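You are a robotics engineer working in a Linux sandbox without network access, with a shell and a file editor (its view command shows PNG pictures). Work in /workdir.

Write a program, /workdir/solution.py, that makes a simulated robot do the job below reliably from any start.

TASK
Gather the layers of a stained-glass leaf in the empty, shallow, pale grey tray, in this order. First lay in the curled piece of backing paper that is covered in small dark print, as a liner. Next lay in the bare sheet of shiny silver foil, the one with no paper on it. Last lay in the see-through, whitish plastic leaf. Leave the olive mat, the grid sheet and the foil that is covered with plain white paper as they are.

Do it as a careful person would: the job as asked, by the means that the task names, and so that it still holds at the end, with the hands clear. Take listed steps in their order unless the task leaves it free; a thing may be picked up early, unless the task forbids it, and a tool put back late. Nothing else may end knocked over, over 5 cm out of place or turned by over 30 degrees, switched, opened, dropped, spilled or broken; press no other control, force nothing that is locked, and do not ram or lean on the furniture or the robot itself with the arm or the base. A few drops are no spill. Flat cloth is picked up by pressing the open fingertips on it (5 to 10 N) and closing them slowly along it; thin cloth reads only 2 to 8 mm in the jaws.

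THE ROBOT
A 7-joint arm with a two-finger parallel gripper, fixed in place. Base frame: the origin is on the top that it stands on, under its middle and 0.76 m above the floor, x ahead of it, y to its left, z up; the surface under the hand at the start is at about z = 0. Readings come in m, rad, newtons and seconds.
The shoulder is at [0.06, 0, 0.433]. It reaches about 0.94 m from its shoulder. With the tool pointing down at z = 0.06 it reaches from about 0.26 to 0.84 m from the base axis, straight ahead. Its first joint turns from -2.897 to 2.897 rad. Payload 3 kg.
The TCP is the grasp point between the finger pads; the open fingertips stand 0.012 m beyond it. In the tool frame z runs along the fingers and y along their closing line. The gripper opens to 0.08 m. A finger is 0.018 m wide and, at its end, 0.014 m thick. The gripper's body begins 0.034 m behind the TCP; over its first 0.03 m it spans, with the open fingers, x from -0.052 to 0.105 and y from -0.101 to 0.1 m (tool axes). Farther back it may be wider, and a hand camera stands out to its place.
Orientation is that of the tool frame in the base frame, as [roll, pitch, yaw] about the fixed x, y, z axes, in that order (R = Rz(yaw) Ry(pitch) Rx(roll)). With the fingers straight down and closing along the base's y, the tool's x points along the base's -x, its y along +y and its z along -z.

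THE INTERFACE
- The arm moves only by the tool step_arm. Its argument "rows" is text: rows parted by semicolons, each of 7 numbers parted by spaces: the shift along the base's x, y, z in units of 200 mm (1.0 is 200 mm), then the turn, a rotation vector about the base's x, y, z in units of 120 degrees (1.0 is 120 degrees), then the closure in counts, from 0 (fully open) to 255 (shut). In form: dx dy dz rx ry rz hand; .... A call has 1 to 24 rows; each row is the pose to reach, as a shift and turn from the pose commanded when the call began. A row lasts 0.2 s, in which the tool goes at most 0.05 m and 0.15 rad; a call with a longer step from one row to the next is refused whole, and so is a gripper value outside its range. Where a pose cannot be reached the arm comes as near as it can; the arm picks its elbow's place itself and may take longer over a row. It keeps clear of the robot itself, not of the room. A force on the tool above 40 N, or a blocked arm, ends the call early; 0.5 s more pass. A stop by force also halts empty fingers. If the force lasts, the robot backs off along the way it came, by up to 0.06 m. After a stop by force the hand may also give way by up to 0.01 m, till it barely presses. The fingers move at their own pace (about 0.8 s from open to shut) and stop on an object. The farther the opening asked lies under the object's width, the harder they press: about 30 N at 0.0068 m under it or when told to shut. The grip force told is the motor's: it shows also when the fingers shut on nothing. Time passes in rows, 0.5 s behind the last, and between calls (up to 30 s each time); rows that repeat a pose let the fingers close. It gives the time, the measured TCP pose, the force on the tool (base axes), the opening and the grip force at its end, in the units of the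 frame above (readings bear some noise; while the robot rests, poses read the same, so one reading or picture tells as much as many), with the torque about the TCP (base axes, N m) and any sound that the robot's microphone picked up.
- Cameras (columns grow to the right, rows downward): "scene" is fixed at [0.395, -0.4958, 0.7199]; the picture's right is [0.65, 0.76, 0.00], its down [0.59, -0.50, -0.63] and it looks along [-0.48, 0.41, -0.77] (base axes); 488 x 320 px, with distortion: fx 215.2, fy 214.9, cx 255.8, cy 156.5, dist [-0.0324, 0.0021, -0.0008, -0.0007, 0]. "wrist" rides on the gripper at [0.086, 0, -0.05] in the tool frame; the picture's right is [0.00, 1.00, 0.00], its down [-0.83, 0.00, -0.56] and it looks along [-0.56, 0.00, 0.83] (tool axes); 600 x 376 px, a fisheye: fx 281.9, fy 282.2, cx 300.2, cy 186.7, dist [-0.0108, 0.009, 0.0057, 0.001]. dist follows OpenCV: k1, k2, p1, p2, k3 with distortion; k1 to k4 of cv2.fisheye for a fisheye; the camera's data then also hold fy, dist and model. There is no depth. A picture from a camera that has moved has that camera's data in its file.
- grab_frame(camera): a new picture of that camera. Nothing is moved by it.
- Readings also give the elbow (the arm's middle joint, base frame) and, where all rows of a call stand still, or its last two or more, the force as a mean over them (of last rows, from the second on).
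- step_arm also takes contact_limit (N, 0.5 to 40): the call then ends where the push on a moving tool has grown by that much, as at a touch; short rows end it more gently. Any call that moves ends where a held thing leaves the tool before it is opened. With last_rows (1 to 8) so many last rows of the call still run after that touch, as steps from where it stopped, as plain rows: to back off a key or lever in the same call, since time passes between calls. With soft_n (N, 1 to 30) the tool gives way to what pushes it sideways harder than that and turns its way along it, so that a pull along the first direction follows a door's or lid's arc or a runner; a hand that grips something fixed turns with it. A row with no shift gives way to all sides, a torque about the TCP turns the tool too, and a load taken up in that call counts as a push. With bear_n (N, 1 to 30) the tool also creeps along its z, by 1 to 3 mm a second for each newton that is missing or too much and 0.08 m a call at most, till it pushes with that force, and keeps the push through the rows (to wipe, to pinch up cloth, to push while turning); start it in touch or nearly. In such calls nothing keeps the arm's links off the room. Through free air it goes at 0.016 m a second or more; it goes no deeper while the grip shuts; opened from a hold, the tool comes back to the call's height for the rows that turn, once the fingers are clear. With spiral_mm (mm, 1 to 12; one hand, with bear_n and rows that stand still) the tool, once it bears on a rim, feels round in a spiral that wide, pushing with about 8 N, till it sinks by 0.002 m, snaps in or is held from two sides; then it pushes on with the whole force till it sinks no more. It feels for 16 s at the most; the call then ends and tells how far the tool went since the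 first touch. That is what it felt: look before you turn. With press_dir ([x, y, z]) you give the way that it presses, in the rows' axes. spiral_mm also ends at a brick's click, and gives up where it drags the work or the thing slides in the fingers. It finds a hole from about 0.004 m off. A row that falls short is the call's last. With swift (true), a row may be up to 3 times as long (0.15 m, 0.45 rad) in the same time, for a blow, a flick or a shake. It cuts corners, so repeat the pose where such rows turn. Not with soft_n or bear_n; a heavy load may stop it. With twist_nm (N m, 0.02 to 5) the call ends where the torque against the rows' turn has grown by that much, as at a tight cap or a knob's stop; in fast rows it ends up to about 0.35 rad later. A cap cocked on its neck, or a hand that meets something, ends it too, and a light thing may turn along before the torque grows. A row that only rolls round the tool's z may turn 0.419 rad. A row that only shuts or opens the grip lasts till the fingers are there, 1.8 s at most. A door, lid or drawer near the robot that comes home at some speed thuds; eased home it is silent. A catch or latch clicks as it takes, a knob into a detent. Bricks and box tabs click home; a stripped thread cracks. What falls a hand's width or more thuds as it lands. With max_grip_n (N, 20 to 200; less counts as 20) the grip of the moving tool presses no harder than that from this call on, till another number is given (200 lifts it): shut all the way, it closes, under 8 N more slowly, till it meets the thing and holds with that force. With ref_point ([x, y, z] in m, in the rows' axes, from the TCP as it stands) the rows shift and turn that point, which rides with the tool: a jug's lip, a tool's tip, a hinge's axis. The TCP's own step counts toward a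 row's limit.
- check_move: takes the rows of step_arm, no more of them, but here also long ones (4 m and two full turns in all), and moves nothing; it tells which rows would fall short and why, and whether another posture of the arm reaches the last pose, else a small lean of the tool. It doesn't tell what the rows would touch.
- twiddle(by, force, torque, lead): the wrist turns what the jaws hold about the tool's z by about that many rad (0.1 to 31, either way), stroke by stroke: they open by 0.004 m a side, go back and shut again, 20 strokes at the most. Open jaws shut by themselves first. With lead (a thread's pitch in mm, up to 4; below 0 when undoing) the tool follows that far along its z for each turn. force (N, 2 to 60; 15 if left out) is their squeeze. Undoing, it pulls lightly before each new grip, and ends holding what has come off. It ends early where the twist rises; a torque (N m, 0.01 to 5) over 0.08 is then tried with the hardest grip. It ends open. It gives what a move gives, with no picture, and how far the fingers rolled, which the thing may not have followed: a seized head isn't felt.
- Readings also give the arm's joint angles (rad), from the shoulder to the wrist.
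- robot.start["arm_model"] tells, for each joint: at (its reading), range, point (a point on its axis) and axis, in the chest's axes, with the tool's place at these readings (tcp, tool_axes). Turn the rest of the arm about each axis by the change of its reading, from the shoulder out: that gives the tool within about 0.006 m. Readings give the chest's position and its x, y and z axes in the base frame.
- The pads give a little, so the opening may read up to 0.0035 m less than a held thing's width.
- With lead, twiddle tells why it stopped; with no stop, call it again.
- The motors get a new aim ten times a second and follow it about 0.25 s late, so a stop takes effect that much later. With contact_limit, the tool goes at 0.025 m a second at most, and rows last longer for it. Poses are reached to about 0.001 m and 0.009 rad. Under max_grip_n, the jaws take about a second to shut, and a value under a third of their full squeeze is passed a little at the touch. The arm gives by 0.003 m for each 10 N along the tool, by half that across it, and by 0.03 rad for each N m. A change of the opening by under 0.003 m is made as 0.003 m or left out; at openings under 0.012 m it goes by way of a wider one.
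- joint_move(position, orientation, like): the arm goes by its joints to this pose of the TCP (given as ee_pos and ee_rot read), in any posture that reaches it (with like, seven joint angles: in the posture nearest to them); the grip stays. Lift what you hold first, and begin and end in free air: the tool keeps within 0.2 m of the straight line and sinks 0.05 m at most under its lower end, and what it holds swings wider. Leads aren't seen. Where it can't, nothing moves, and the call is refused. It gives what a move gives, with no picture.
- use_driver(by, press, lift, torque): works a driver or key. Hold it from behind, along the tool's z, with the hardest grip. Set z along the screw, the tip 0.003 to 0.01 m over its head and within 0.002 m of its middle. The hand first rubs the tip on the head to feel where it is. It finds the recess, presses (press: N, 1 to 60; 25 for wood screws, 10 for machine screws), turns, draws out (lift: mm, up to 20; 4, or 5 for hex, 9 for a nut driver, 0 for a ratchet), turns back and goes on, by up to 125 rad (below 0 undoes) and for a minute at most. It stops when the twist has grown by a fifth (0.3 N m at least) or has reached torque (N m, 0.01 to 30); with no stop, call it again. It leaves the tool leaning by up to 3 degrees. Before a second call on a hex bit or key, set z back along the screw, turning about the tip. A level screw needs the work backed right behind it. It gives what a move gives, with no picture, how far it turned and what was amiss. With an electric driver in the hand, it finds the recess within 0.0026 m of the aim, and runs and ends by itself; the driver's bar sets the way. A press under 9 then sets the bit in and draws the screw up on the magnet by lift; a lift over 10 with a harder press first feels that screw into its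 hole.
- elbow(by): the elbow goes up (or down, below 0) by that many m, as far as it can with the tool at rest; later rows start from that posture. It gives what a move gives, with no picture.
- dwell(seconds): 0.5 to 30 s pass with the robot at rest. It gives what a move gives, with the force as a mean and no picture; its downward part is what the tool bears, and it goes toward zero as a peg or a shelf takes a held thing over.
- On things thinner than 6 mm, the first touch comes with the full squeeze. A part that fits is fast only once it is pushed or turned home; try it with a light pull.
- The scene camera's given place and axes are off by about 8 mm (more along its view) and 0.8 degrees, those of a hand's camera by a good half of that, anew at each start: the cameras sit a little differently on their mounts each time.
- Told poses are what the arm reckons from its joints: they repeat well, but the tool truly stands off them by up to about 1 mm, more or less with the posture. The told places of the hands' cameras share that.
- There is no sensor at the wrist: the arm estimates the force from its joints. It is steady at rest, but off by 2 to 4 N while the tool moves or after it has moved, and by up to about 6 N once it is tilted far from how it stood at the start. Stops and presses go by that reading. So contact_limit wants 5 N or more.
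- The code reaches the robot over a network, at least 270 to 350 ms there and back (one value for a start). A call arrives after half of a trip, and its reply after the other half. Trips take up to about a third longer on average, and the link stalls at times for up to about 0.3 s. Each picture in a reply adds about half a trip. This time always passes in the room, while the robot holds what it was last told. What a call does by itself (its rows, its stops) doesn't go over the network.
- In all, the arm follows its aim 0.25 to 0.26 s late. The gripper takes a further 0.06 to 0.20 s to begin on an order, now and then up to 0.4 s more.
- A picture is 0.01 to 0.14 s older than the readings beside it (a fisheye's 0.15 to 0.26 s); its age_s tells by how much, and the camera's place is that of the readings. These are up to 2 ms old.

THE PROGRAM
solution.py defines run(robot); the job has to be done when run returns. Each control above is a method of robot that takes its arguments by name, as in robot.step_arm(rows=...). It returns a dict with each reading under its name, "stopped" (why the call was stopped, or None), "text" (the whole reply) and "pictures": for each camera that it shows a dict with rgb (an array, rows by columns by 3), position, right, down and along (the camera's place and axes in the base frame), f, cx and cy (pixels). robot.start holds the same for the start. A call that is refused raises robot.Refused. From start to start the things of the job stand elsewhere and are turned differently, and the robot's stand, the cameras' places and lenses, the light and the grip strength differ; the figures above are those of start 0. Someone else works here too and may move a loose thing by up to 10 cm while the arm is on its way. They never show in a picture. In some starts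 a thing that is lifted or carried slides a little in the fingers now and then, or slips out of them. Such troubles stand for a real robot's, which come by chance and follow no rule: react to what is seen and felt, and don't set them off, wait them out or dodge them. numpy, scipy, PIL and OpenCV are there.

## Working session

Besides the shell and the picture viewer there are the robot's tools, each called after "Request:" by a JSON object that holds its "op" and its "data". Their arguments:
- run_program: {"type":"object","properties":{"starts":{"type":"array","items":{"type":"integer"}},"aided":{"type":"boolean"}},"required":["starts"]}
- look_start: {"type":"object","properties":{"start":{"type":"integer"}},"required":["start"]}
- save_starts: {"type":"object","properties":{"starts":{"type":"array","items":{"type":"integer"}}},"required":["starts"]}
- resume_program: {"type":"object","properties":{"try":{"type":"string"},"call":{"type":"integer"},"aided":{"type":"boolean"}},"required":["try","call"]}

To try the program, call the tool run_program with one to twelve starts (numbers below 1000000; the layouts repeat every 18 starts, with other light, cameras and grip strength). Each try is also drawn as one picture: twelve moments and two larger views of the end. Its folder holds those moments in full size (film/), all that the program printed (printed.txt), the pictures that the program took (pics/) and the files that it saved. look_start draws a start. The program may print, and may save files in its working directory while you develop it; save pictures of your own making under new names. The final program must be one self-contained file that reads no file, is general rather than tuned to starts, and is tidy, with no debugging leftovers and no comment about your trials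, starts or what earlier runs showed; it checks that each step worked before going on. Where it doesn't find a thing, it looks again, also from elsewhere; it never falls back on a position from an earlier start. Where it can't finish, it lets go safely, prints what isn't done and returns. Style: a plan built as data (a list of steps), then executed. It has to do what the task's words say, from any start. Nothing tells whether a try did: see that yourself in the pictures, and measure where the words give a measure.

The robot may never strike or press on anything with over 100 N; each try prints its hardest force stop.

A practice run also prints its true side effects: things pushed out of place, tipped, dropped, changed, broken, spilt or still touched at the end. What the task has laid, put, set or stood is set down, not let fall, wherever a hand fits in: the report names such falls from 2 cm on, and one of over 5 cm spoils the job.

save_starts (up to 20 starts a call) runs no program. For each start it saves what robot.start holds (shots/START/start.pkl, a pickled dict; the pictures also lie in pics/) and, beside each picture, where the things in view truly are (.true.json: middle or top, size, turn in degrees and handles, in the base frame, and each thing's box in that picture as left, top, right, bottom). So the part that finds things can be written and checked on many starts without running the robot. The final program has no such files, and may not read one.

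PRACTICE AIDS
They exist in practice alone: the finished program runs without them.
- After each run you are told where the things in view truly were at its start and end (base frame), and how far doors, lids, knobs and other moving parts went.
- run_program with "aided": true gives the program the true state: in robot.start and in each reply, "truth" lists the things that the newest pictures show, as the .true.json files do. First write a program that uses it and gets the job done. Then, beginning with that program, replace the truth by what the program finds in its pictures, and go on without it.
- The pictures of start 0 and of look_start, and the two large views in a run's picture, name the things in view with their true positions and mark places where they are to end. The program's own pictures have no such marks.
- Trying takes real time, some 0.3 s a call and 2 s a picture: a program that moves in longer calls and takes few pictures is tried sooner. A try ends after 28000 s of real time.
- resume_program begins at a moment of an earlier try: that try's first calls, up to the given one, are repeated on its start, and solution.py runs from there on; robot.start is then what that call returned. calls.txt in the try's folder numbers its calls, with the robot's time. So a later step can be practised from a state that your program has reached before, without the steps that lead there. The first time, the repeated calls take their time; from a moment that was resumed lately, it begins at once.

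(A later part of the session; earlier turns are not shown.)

View /tmp/m.png

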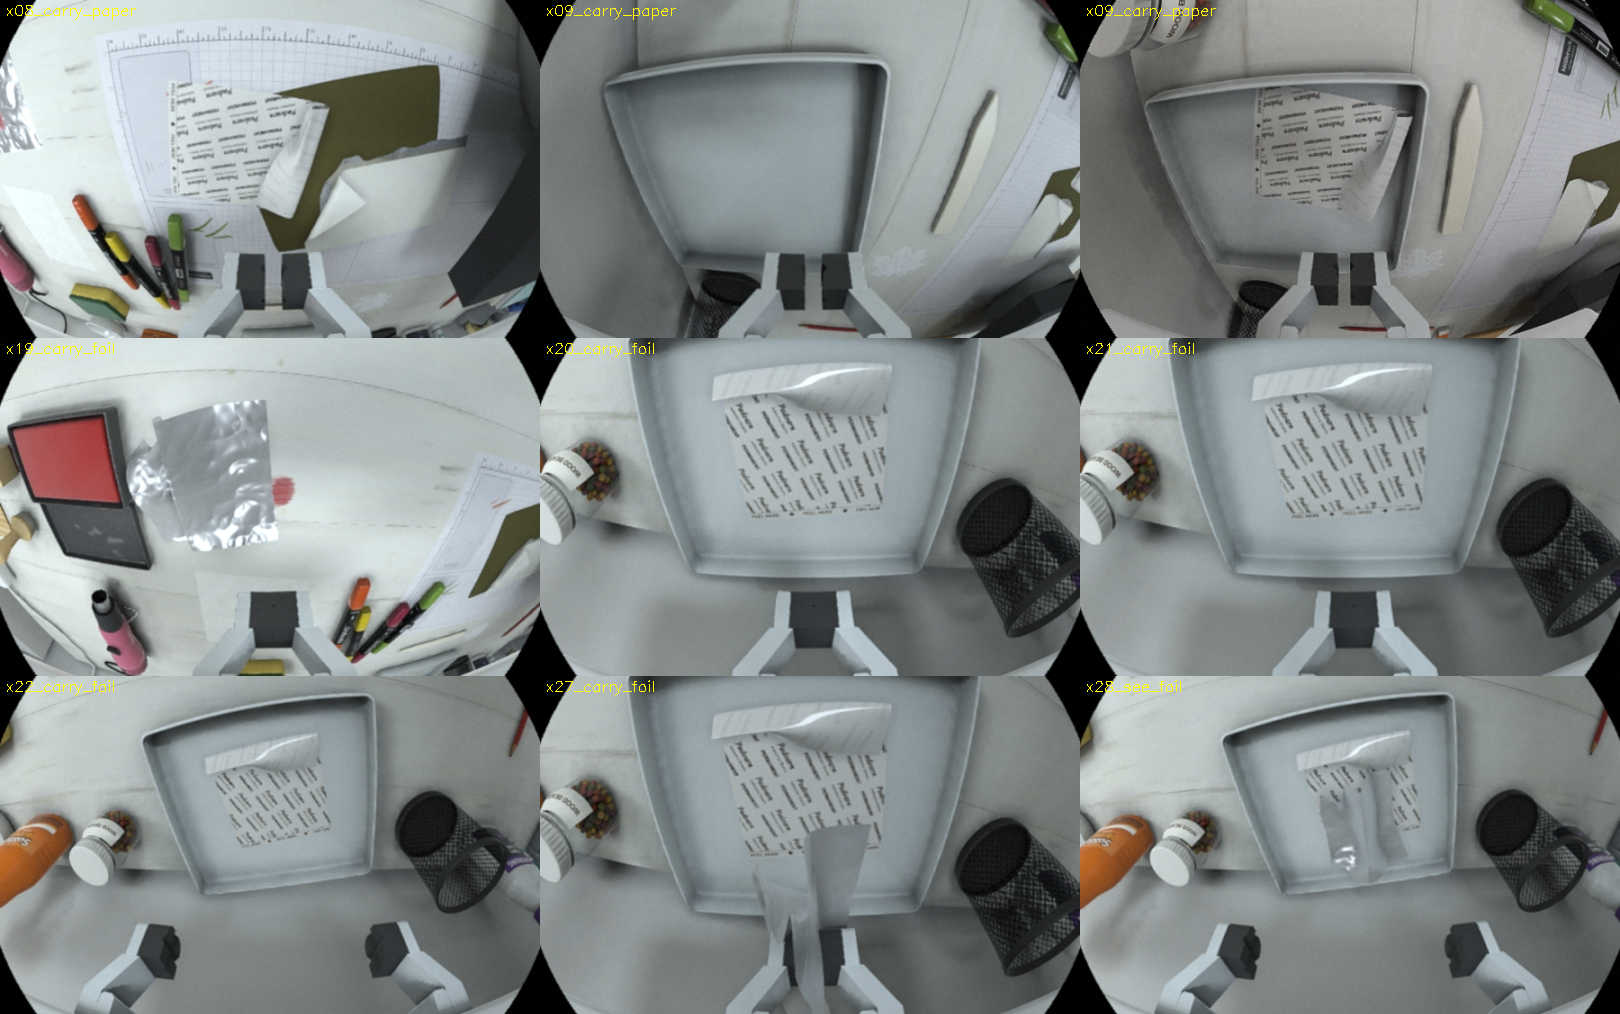

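```bash
cd /workdir; wc -l src/*.py; cat src/a_head.py src/b_geo.py src/b_geo2.py
```

```text
   37 src/a_head.py
  146 src/b_geo.py
   52 src/b_geo2.py
  189 src/c_find.py
  182 src/d_hand.py
  233 src/e_layers.py
   63 src/f_plan.py
  902 total
"""Lay the printed backing paper, the bare foil and the clear leaf into the tray, in that order.

Everything is found in pictures of the wrist camera, redrawn as charts seen from straight above.
Lengths are in metres and angles in degrees. The hand always points down; its yaw is the direction
in which its camera looks, and its jaws close across that direction.
"""
import itertools
from collections import Counter, namedtuple
from contextlib import suppress
from dataclasses import dataclass

import cv2
import numpy as np
from scipy.optimize import least_squares
from scipy.spatial.transform import Rotation

# The things.
TRAY_SIZE, TRAY_INSIDE, TRAY_HEIGHT = (0.19, 0.18), (0.176, 0.176), 0.022
PRINT_SIZE, CURL_WIDTH, CURL_HEIGHT = (0.068, 0.094), 0.033, 0.009
FOIL_SIZE = (0.14, 0.10)
LEAF_RADIUS = 0.033

# The robot.
OPEN = 0.08
FINGERTIP = 0.012                     # how far the fingertips stand below the TCP
SHOULDER = np.array([0.06, 0.0])
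REACH = (0.27, 0.7)                   # from the shoulder's axis, with the hand raised to look
AHEAD = 90.0                          # the yaw that looks across the table

# Where the hand goes to look over the table, with its yaw.
SURVEY_HEIGHT, TRAY_VIEW_HEIGHT = 0.27, 0.17
LOOKOUTS = [((0.20, 0.42), 90), ((0.36, 0.22), 150), ((0.42, 0.10), 90), ((0.45, 0.15), 20),
            ((0.55, 0.00), 90), ((0.50, 0.32), 70), ((0.28, 0.40), 130), ((0.05, 0.38), 90)]

RETRIES = 5                           # for each thing


# ---------------------------------------------------------------- geometry

def unit(angle):
    return np.array([np.cos(np.radians(angle)), np.sin(np.radians(angle))])


def nearest_turn(angle, wanted, period):
    """The angle that is equal to `angle` but for whole periods and lies nearest to `wanted`."""
    return angle + period * round((wanted - angle) / period)


@dataclass
class Pose:
    """Where a flat thing lies, and how well the picture bears that out: from 1 on, it is believed."""
    centre: np.ndarray
    angle: float = 0.0
    rating: float = 0.0

    def at(self, along, across):
        return self.centre + along * unit(self.angle) + across * unit(self.angle + 90)

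    def rated(self, factor):
        return Pose(self.centre, self.angle, self.rating * factor)

    def offset(self, point):
        return (point - self.centre) @ np.column_stack([unit(self.angle), unit(self.angle + 90)])

    def covers(self, point, size):
        """Whether a point lies in the rectangle of that size round this pose."""
        return np.all(abs(self.offset(point)) <= np.divide(size, 2), axis=-1)


class View:
    """A picture of the fisheye. `mount` shifts and turns the told camera, in its own axes."""

    def __init__(self, picture, mount):
        self.picture, self.mount = picture, mount

    def camera(self, mount=None):
        mount = self.mount if mount is None else mount
        axes = np.column_stack([self.picture[key] for key in ("right", "down", "along")])
        eye = self.picture["position"] + axes @ mount[:3]
        return eye, axes @ Rotation.from_rotvec(mount[3:]).as_matrix()

    def rays(self, points):
        eye, axes = self.camera()
        return (points - eye) @ axes

    def on_table(self, rays, mount=None):
        eye, axes = self.camera(mount)
        ways = rays @ axes.T
        return eye[:2] - ways[..., :2] * eye[2] / ways[..., 2:]

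    def middle(self):
        return self.on_table(np.array([0.0, -0.1, 1.0]))

    def sample(self, points, whole=False):
        """The colours at a grid of points, and which are in sight: in front of the fingers, or `whole`."""
        picture, k = self.picture, self.picture["dist"]
        x, y, z = np.moveaxis(self.rays(points), -1, 0)
        aside = np.hypot(x, y) + 1e-12
        angle = np.minimum(np.arctan2(aside, z), 1.3)
        scale = angle * np.polyval([k[3], k[2], k[1], k[0], 1], angle ** 2) / aside
        column = (picture["cx"] + picture["f"] * x * scale).astype("f")
        row = (picture["cy"] + picture["fy"] * y * scale).astype("f")
        rows, columns = picture["rgb"].shape[:2]
        seen = (angle < 1.02) & (column > 1) & (column < columns - 2) & (row > 1)
        colours = cv2.remap(picture["rgb"], column, row, cv2.INTER_CUBIC, borderMode=cv2.BORDER_REPLICATE)
        return colours, seen & (row < rows * (0.95 if whole else 0.69))

    def shows(self, pose, size):
        """Whether all of a rectangle on the table is in sight."""
        corners = [[[*pose.at(x * size[0], y * size[1]), 0.0] for x in (-0.5, 0.5)] for y in (-0.5, 0.5)]
        return bool(self.sample(np.array(corners))[1].all())


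class Chart:
    """A level plane as seen from above, in logarithms, so that shade and colour cast drop out."""

    def __init__(self, view, centre, radius, height=0.0, step=0.001, whole=False):
        self.centre, self.step, self.half = np.array(centre, float), step, round(radius / step)
        ticks = np.arange(-self.half, self.half + 1) * step
        x, y = np.meshgrid(centre[0] + ticks, centre[1] + ticks)
        colours, self.seen = view.sample(np.dstack([x, y, np.full_like(x, height)]), whole)
        red, green, blue = np.moveaxis(np.log(colours.astype("f") + 4), -1, 0)
        self.light = (red + green + blue) / 3
        self.blue = self.smooth(blue - red, 0.001)
        self.pink = self.smooth(red - green, 0.001)

    def points(self, pixels):
        return self.centre + (np.asarray(pixels) - self.half) * self.step

    def places(self):
        return self.points(np.dstack(np.indices(self.light.shape)[::-1]))

    def smooth(self, layer, sigma):
        return cv2.GaussianBlur(layer.astype("f"), (0, 0), sigma / self.step)

    def disc(self, diameter):
        size = 2 * round(diameter / self.step / 2) + 1
        return cv2.getStructuringElement(cv2.MORPH_ELLIPSE, (size, size))

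    def morph(self, layer, operation, diameter):
        return cv2.morphologyEx(layer.astype("f"), operation, self.disc(diameter))

    def mean(self, layer, pose, size):
        return layer[pose.covers(self.places(), size)].mean()

    def usual(self, layer, percentile=50):
        return np.percentile(layer[self.seen], percentile) if self.seen.any() else 0.0

    def pale(self):
        """Where the chart shows something white or grey."""
        coloured = np.hypot(self.blue - self.usual(self.blue), self.pink - self.usual(self.pink)) > 0.16
        return self.seen & ~coloured & (self.light > self.usual(self.light, 75) - 0.9)

    def best_pose(self, layers, angles, rate, step):
        """Try a pattern at every place and angle.

        rate(mean, *layers) rates the pattern for all places at once; mean(layer, along, across)
        is the mean of a layer over that box, in the pattern's own axes.
        """
        shrink, half = self.step / step, int(self.half * self.step / step)
        size = (2 * half + 1,) * 2
        layers = [self.smooth(layer, step / 2) for layer in layers]

        def mean(layer, along, across):
            box = [2 * round((high - low) / step / 2 - 0.5) + 1 for low, high in (along, across)]
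            shift = np.array([[1, 0, -sum(along) / 2 / step], [0, 1, -sum(across) / 2 / step]])
            return cv2.warpAffine(cv2.blur(layer, box, borderType=cv2.BORDER_CONSTANT), shift, size)

        best = Pose(self.centre, 0.0, -np.inf)
        for angle in angles:
            turn = cv2.getRotationMatrix2D((self.half, self.half), float(angle), shrink)
            turn[:, 2] += half - self.half
            ratings = rate(mean, *(cv2.warpAffine(layer, turn, size) for layer in layers))
            _, rating, _, pixel = cv2.minMaxLoc(ratings)
            if rating > best.rating:
                best = Pose(Pose(self.centre, angle).at(*(np.array(pixel) - half) * step), float(angle), rating)
        return best


def ramp(value, low, high):
    return np.clip((value - low) / (high - low), 0, 1).astype("f")


# ---------------------------------------------------------------- the camera's true mount

def match_patches(first, second, reach, half=12):
    """Points of the table that two charts both show: where each of the two puts them."""
    a, b = (chart.smooth(chart.light, 0.001) - chart.smooth(chart.light, 0.005) for chart in (first, second))
    side = 2 * (half + reach) + 1
    shared = cv2.erode((first.seen & second.seen).astype("u1"), np.ones((side, side), "u1"), borderValue=0)
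    shared &= cv2.erode(first.pale().astype("u1"), np.ones((2 * half + 1,) * 2, "u1"))
    corners = cv2.goodFeaturesToTrack(np.clip(a, -0.08, 0.08), 250, 0.01, 10, mask=shared, blockSize=9)
    pairs = []
    for x, y in [] if corners is None else corners[:, 0].astype(int):
        wide = half + reach
        fit = cv2.matchTemplate(b[y - wide:y + wide + 1, x - wide:x + wide + 1],
                                a[y - half:y + half + 1, x - half:x + half + 1], cv2.TM_CCOEFF_NORMED)
        _, best, _, (column, row) = cv2.minMaxLoc(fit)
        if best < 0.7 or not (0 < column < 2 * reach and 0 < row < 2 * reach):
            continue
        before = np.array([fit[row, column - 1], fit[row - 1, column]])
        after = np.array([fit[row, column + 1], fit[row + 1, column]])
        shift = np.array([column, row]) - reach + (after - before) / (2 * (2 * best - after - before) + 1e-9)
        fit[max(row - 2, 0):row + 3, max(column - 2, 0):column + 3] = -1
        if fit.max() < best - 0.08:
            pairs.append([(x, y), (x, y) + shift])
    points = first.points(np.reshape(pairs, (-1, 2, 2)))
    return np.moveaxis(np.dstack([points, np.zeros((len(points), 2))]), 1, 0)


def fit_mount(views, mount, centre):
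    """Set `mount` so that the views agree about the table. Gives the number of points that agree."""
    for reach, tolerance in ((16, 0.002), (6, 0.0006), (6, 0.0004)):
        charts = [Chart(view, centre, 0.3) for view in views]
        matches = []
        for (one, first), (other, second) in itertools.combinations(zip(views, charts), 2):
            here, there = match_patches(first, second, reach)
            eyes = one.camera()[0], other.camera()[0]
            parallax = (here - eyes[0])[:, :2] / eyes[0][2] - (there - eyes[1])[:, :2] / eyes[1][2]
            parallax /= np.linalg.norm(parallax, axis=1, keepdims=True) + 1e-9
            matches.append((one, one.rays(here), other, other.rays(there), parallax))

        def misfits(guess):
            # A raised point strays only along its parallax, so the two parts are weighed apart.
            parts = [guess / np.repeat([0.007, 0.014], 3)]
            for one, here, other, there, parallax in matches:
                stray = (one.on_table(here, guess) - other.on_table(there, guess)) / tolerance
                parts += [np.sum(stray * parallax, axis=1), np.sum(stray * parallax[:, ::-1] * [1, -1], axis=1)]
            return np.concatenate(parts)

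        result = least_squares(misfits, mount, loss="cauchy", x_scale=0.003)
        mount[:] = result.x
    return np.count_nonzero(abs(result.fun[6:]) < 1.5) // 2
```

```bash
cd /workdir; cat src/c_find.py
```

```text
# ---------------------------------------------------------------- finding the things

def span(length, middle=0.0):
    return middle - length / 2, middle + length / 2


def oriented(axis, across, along):
    """A box that lies `across` the given axis of a pattern and `along` the other."""
    return (tuple(sorted(across)), along)[::1 - 2 * axis]


def filled(mean, layer, size, margin=0.012):
    """How evenly a layer fills a rectangle, less how much of it there is beside the rectangle."""
    halves = [((-side / 2, 0), (0, side / 2)) for side in size]
    inside = np.array([mean(layer, *box) for box in itertools.product(*halves)])
    beside = np.array([mean(layer, *oriented(axis, span(margin, sign * (size[axis] + margin) / 2), span(size[1 - axis])))
                       for axis, sign in itertools.product((0, 1), (1, -1))])
    return (inside.mean(0) + inside.min(0) - beside.mean(0) - beside.max(0)) / 2


def outlined(mean, layers, box):
    """How much of a box's outline is a step in the layers."""
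    total = 0
    for axis in (0, 1):
        before, after = (oriented(axis, (0, sign * 0.003), span(0.008)) for sign in (-1, 1))
        steps = np.tanh(sum(abs(mean(layer, *after) - mean(layer, *before)) for layer in layers))
        total = total + sum(mean(steps, *oriented(axis, span(0.001, at), box[1 - axis])) for at in box[axis]) / 4
    return total


def near(angle):
    return angle + np.arange(-7, 8)


def find_tray(view, centre, radius):
    """The tray is bluer than the table and ends in a thin bright rim."""
    def layers(chart):
        pale = chart.pale()
        rim = ramp(chart.morph(chart.light, cv2.MORPH_TOPHAT, 0.008), 0.03, 0.12)
        return [chart.blue * pale, pale, rim * chart.seen]

    def rate(mean, blue, pale, rim):
        total = 0
        for axis, sign in itertools.product((0, 1), (1, -1)):
            inner, outer = (oriented(axis, span(0.009, side * sign * 0.007), span(0.012)) for side in (-1, 1))
            shares = mean(pale, *inner) + 1e-6, mean(pale, *outer) + 1e-6
            rise = ramp(mean(blue, *inner) / shares[0] - mean(blue, *outer) / shares[1], 0.01, 0.05)
            line = mean(rim, *oriented(axis, span(0.003), span(0.012))) - mean(rim, *inner)
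            wall = rise * (np.minimum(*shares) > 0.6) * (0.3 + 0.7 * ramp(line, 0.0, 0.7))
            place = span(0.001, sign * (TRAY_SIZE[axis] / 2 - 0.001))
            total = total + mean(wall, *oriented(axis, place, span(TRAY_SIZE[1 - axis]))) / 4
        return total

    chart = Chart(view, centre, radius + 0.14, TRAY_HEIGHT, whole=True)
    rough = chart.best_pose(layers(chart), range(0, 180, 3), rate, 0.003)
    chart = Chart(view, rough.centre, 0.16, TRAY_HEIGHT, whole=True)
    fine = chart.best_pose(layers(chart), np.r_[near(rough.angle), near(rough.angle + 90)], rate, 0.001)
    return fine.rated(1 / 0.3)


def ground(chart):
    """The brightness with thin dark strokes taken out."""
    return chart.morph(chart.light, cv2.MORPH_CLOSE, 0.006)


def ink(chart):
    """Thin, dark, colourless strokes on an even pale ground."""
    blank = ground(chart)
    even = chart.morph(blank, cv2.MORPH_GRADIENT, 0.006) < 0.15
    bright = blank > chart.usual(chart.light, 75) - 0.5
    colour = abs(chart.blue - chart.smooth(chart.blue, 0.005))
    return ramp(blank - chart.light - 2 * colour, 0.04, 0.14) * chart.pale() * even * bright


def find_paper(view, centre, radius):
    """The pose of the printed face, pointing away from the blank curl along one of its long sides."""
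    def rate_face(mean, strokes):
        return filled(mean, strokes, PRINT_SIZE)

    def rate_whole(mean, strokes, light, blue, curl_light, curl_blue):
        face = span(PRINT_SIZE[0]), span(PRINT_SIZE[1])
        curl = span(CURL_WIDTH, -(PRINT_SIZE[0] + CURL_WIDTH) / 2), face[1]
        return (3 * rate_face(mean, strokes) + outlined(mean, (light, blue), face)
                + outlined(mean, (curl_light, curl_blue), curl))

    chart = Chart(view, centre, radius + 0.07, 0.001)
    rough = chart.best_pose([ink(chart)], range(0, 180, 6), rate_face, 0.003)
    low, high = (Chart(view, rough.centre, 0.11, height) for height in (0.001, CURL_HEIGHT))
    layers = [ink(low), ground(low) / 0.2, low.blue / 0.05, ground(high) / 0.2, high.blue / 0.05]
    fine = low.best_pose(layers, np.r_[near(rough.angle), near(rough.angle + 180)], rate_whole, 0.001)
    one_sheet = ramp(ground(low)[fine.covers(low.places(), (0.05, 0.06))].std(), 0.08, 0.055)
    return Pose(fine.centre, fine.angle, rough.rating / 0.12 * one_sheet * view.shows(fine, PRINT_SIZE))


def find_foil(view, centre, radius):
    """The bare foil is a whole rectangle of glints and shades."""
    def glitter(chart):
        blank, white = chart.morph(chart.light, cv2.MORPH_CLOSE, 0.004), chart.usual(chart.light, 75)
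        lightest, darkest = (chart.morph(blank, way, 0.012) for way in (cv2.MORPH_DILATE, cv2.MORPH_ERODE))
        relief = chart.morph(blank, cv2.MORPH_TOPHAT, 0.02) + chart.morph(blank, cv2.MORPH_BLACKHAT, 0.02)
        return ramp(relief, 0.05, 0.2) * chart.pale() * (lightest > white - 0.15) * (darkest > white - 0.7)

    def rate_glitter(mean, spots):
        return filled(mean, spots, FOIL_SIZE)

    def rate_whole(mean, spots, light, blue):
        return rate_glitter(mean, spots) + outlined(mean, (light, blue), [span(side) for side in FOIL_SIZE])

    chart = Chart(view, centre, radius + 0.1)
    rough = chart.best_pose([glitter(chart)], range(0, 180, 6), rate_glitter, 0.003)
    chart = Chart(view, rough.centre, 0.15)
    layers = [glitter(chart), chart.light / 0.2, chart.blue / 0.05]
    fine = chart.best_pose(layers, range(0, 180, 2), rate_whole, 0.002)
    fine = chart.best_pose(layers, near(fine.angle), rate_whole, 0.001)
    return Pose(fine.centre, fine.angle, rough.rating / 0.3 * view.shows(fine, FOIL_SIZE))


def veins(chart):
    """How far thin bright lines stand out."""
    return chart.morph(chart.smooth(chart.light, 0.0007), cv2.MORPH_TOPHAT, 0.008)


def patches(mean, layer, count, distance, size):
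    """A layer's means over square patches that stand in a circle."""
    places = [distance * unit(angle) for angle in np.arange(count) * 360 / count]
    return np.array([mean(layer, span(size, x), span(size, y)) for x, y in places])


def cluttered(chart):
    """Where there are hard edges or colours, and so no bare table."""
    return (chart.morph(chart.light, cv2.MORPH_GRADIENT, 0.008) > 0.3) | ~chart.pale()


def find_leaf(view, centre, radius, tray):
    """On the table, the leaf is a round patch of faint veins, a little lighter and bluer than the wood."""
    def rate(mean, *layers):
        blue, light, lines, rough = (patches(mean, layer, 4, 0.012, 0.016) for layer in layers)
        blue_ring, light_ring, lines_ring, rough_ring = (patches(mean, layer, 12, 0.04, 0.01) for layer in layers)
        bluer = blue.min(0) - blue_ring
        bare = (ramp(bluer, 0.005, 0.022) * (bluer < 0.08) * ramp(lines.min(0) - lines_ring, -0.003, 0.003)
                * ramp(rough_ring, 0.4, 0.1))
        lighter = light.mean(0) - np.median(light_ring[:6] + light_ring[6:], axis=0) / 2
        return (np.sort(bare, axis=0)[3:6].mean(0) * ramp(lighter, 0.0, 0.02) * ramp(lighter, 0.3, 0.2)
                * ramp(rough.max(0), 0.3, 0.05))

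    chart = Chart(view, centre, radius + 0.05)
    rough = cluttered(chart) | tray.covers(chart.places(), TRAY_INSIDE)
    leaf = chart.best_pose([chart.blue, chart.light, veins(chart), rough], [0], rate, 0.002)
    chart = Chart(view, leaf.centre, 0.055, step=0.0005)
    places = chart.places()
    for _ in range(8):
        away = np.linalg.norm(places - leaf.centre, axis=-1)
        tint = chart.blue - np.percentile(chart.blue[(away > 0.036) & (away < 0.046)], 40)
        weight = ramp(tint, 0.01, 0.025) * (away < LEAF_RADIUS) + 1e-9
        leaf.centre = np.tensordot(weight, places, 2) / weight.sum()
    lines = veins(chart)
    drawn = (lines > 0.6 * np.percentile(lines[away < 0.025], 85)) & (tint > 0.005) & (away < LEAF_RADIUS + 0.003)
    drawn = chart.morph(drawn, cv2.MORPH_CLOSE, 0.003).astype("u1")
    _, labels, stats, _ = cv2.connectedComponentsWithStats(drawn)
    if len(stats) > 1:
        middle, size = cv2.minEnclosingCircle(places[labels == 1 + stats[1:, cv2.CC_STAT_AREA].argmax()].astype("f") * 1000)
        if abs(size / 1000 - LEAF_RADIUS) < 0.004:
            leaf.centre = np.array(middle) / 1000
    return leaf.rated(1 / 0.75)


def find_foil_in_tray(view, tray):
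    """Against the tray's floor, the foil is a plain grey patch."""
    def rate(mean, plain):
        return mean(plain, *(span(side) for side in FOIL_SIZE))

    chart = Chart(view, tray.centre, 0.13, 0.005)
    floor = tray.covers(chart.places(), np.subtract(TRAY_INSIDE, 0.01))
    grey = ramp(np.percentile(chart.blue[floor], 85) - chart.blue, 0.012, 0.03) * floor
    plain = grey * ramp(chart.smooth(ink(chart), 0.004), 0.1, 0.03)
    return chart.best_pose([plain], tray.angle + np.arange(0, 180, 5), rate, 0.002).rated(1 / 0.4)


def find_leaf_in_tray(view, tray, earlier_view, earlier_tray):
    """On the foil, the leaf is a round patch of bright veins that were not there before."""
    def rate(mean, lines):
        return patches(mean, lines, 4, 0.012, 0.02).mean(0) - patches(mean, lines, 12, 0.04, 0.01).mean(0)

    chart, earlier = Chart(view, tray.centre, 0.13, 0.008), Chart(earlier_view, earlier_tray.centre, 0.13, 0.008)
    known = chart.morph(chart.smooth(ramp(veins(earlier), 0.03, 0.1), 0.002) > 0.3, cv2.MORPH_DILATE, 0.016)
    lines = ramp(veins(chart), 0.03, 0.1) * (1 - known) * tray.covers(chart.places(), np.subtract(TRAY_INSIDE, 0.01))
    return chart.best_pose([lines], [0], rate, 0.002).rated(1 / 0.15)
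```

```bash
cd /workdir; cat src/d_hand.py
```

```text
# ---------------------------------------------------------------- the arm and its camera

class Setback(Exception):
    """A step did not work."""


class Hand:
    """The gripper, moved to whole poses. `aim` is its commanded x, y, z, yaw and opening."""

    def __init__(self, robot):
        self.robot, self.reading, self.roll = robot, robot.start, 0.0
        self.aim = np.array([0.0, 0.0, 0.0, AHEAD, self.reading["gripper_width"]])
        self.adopt()

    def adopt(self):
        """Go on from the measured pose."""
        self.turn = Rotation.from_euler("xyz", self.reading["ee_rot"])
        yaw = self.turn.as_euler("ZXY", degrees=True)[0]
        self.aim[:4] = *self.reading["ee_pos"], nearest_turn(yaw, self.aim[3], 360)

    def pose(self):
        return Pose(self.aim[:2].copy(), self.aim[3])

    def height(self):
        return self.reading["ee_pos"][2]

    def turn_for(self, yaw):
        return Rotation.from_euler("ZXY", [yaw, self.roll, 180], degrees=True)

    def rows(self, aims):
        lines = []
        for *place, yaw, opening in aims:
            shift = (place - self.aim[:3]) / 0.2
            turn = (self.turn_for(yaw) * self.turn.inv()).as_rotvec(degrees=True) / 120
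            counts = round(255 * np.clip(1 - opening / OPEN, 0, 1))
            lines.append(" ".join(f"{value:.5f}" for value in (*shift, *turn)) + f" {counts}")
        return "; ".join(lines)

    def reaches(self, pose, heights):
        aims = [[*pose.centre, z, pose.angle, self.aim[4]] for z in heights]
        return "would fall short" not in self.robot.check_move(rows=self.rows(aims))

    def send(self, aims, options):
        self.reading = self.robot.step_arm(rows=self.rows(aims), **options)
        jaws_moved = aims[-1][4] != self.aim[4]
        self.aim, self.turn = aims[-1].copy(), self.turn_for(aims[-1][3])
        done = not self.reading["stopped"] and "out of reach" not in self.reading["text"]
        if not done or "bear_n" in options:
            self.adopt()
        if not done and jaws_moved:
            self.aim[4] = self.reading["gripper_width"]
        return done

    def move(self, xy=(None, None), z=None, yaw=None, opening=None, step=0.04, rows=1, **options):
        """Go straight there, in at least so many rows. Tells whether the arm got through."""
        goal = np.array([now if new is None else new for now, new in zip(self.aim, (*xy, z, yaw, opening))])
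        way = goal - self.aim
        count = int(np.ceil(max(rows, np.linalg.norm(way[:3]) / step, abs(way[3]) / 6.5)))
        aims = np.linspace(self.aim, goal, count + 1)[1:]
        return all(self.send(aims[first:first + 24], options) for first in range(0, count, 24))

    def go(self, *goal, **options):
        """A move that has to get through."""
        if not self.move(*goal, **options):
            raise Setback(self.reading["stopped"] or "the place is out of reach")

    def persist(self, *goal, **options):
        """A small move on the table, taken up again where the jolt of a fingertip or a sheet stops it."""
        if not any(self.move(*goal, **options) for _ in range(3)):
            self.go(*goal, **options)

    def lower(self, z):
        """Go straight down, gently enough to stop on whatever may be in the way."""
        self.go(z=z, step=0.005, contact_limit=10)

    def press(self, give):
        """Set the fingertips on what lies just under them, so that the arm gives by that much. Gives the aim's z."""
        for _ in range(8):
            if abs(self.height() - give - self.aim[2]) < 0.0005:
                return self.aim[2]
            self.move(z=self.height() - give, step=0.002)
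        raise Setback("the fingertips do not come to rest")

    def rise(self, z):
        """Go straight up to at least that height, leaving any contact slowly."""
        if self.height() < 0.04:
            self.persist(z=self.height() + 0.013, step=0.004)
            self.adopt()
        self.roll = 0.0
        self.move(z=max(self.aim[2], z), step=0.02)


class Bench:
    """What the robot knows of the table, and how it looks for things there."""

    def __init__(self, robot):
        self.robot, self.hand = robot, Hand(robot)
        self.mount, self.views = np.zeros(6), []
        self.tray = None

    def look(self, *pose):
        if pose:
            self.hand.go(*pose)
        self.hand.move()
        return View(self.robot.grab_frame(camera="wrist")["pictures"]["wrist"], self.mount)

    def look_at(self, centre, z, yaw=AHEAD):
        outward = centre - 0.01 * unit(yaw) - SHOULDER
        return self.look(SHOULDER + outward * np.clip(np.linalg.norm(outward), *REACH) / np.linalg.norm(outward), z, yaw)

    def survey(self):
        """Look over the table, and learn from the overlaps how the camera truly sits."""
        self.hand.go(z=SURVEY_HEIGHT, opening=OPEN)
        self.views, self.mount[:] = [], 0.0
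        for xy, yaw in LOOKOUTS:
            self.views.append(self.look(xy, SURVEY_HEIGHT, yaw))
            middle = np.mean([view.middle() for view in self.views], axis=0)
            if len(self.views) >= 4 and fit_mount(self.views, self.mount, middle) >= 50:
                return
        raise Setback("the views of the table do not agree")

    def sightings(self, find):
        """Where a thing may be: by the survey, and then by new looks from every lookout."""
        def search(view):
            return find(view, view.middle(), 0.35)

        yield max(map(search, self.views), key=lambda pose: pose.rating)
        for xy, yaw in LOOKOUTS:
            yield search(self.look(xy, SURVEY_HEIGHT, yaw))

    def locate(self, find, heights, last=None):
        """Find a thing and make sure of it from the given heights. Gives its pose and the last view."""
        yaws = itertools.cycle((AHEAD, AHEAD - 45, AHEAD, AHEAD + 45))
        for pose in itertools.chain([last] if last else [], self.sightings(find)):
            if pose.rating < 1:
                continue
            yaw = next(yaws)
            for z in heights:
                view = self.look_at(pose.centre, z, yaw)
                pose = find(view, pose.centre, 0.12)
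                if pose.rating < 1:
                    self.hand.go(z=heights[0])
                    break
            else:
                return pose, view
        raise Setback("it is nowhere to be seen")

    def sight_tray(self):
        tray = next((pose for pose in self.sightings(find_tray) if pose.rating >= 1.3), None)
        if not tray:
            raise Setback("it is nowhere to be seen")
        self.note_tray(tray)

    def locate_tray(self):
        """Look down into the tray. Gives that view."""
        tray, view = self.locate(find_tray, [TRAY_VIEW_HEIGHT], self.tray)
        self.note_tray(tray)
        return view

    def note_tray(self, tray):
        self.tray = Pose(tray.centre, nearest_turn(tray.angle, self.tray.angle if self.tray else AHEAD, 90), tray.rating)

    def tray_stays(self, view):
        """Whether a view bears out that the tray stands about where it did."""
        tray = find_tray(view, self.tray.centre, 0.12)
        stays = tray.rating > 0.6 and np.linalg.norm(tray.centre - self.tray.centre) < 0.015
        if stays:
            self.note_tray(tray)
        return stays

    def tray_holds(self, pose, size):
        """Whether all of a rectangle lies within the tray."""
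        corners = [pose.at(x * size[0], y * size[1]) for x, y in itertools.product((-0.5, 0.5), repeat=2)]
        return bool(self.tray.covers(np.array(corners), TRAY_INSIDE).all())

    def recover(self):
        return self.survey

    def give_up(self):
        """Looking leaves nothing in the hand."""
```

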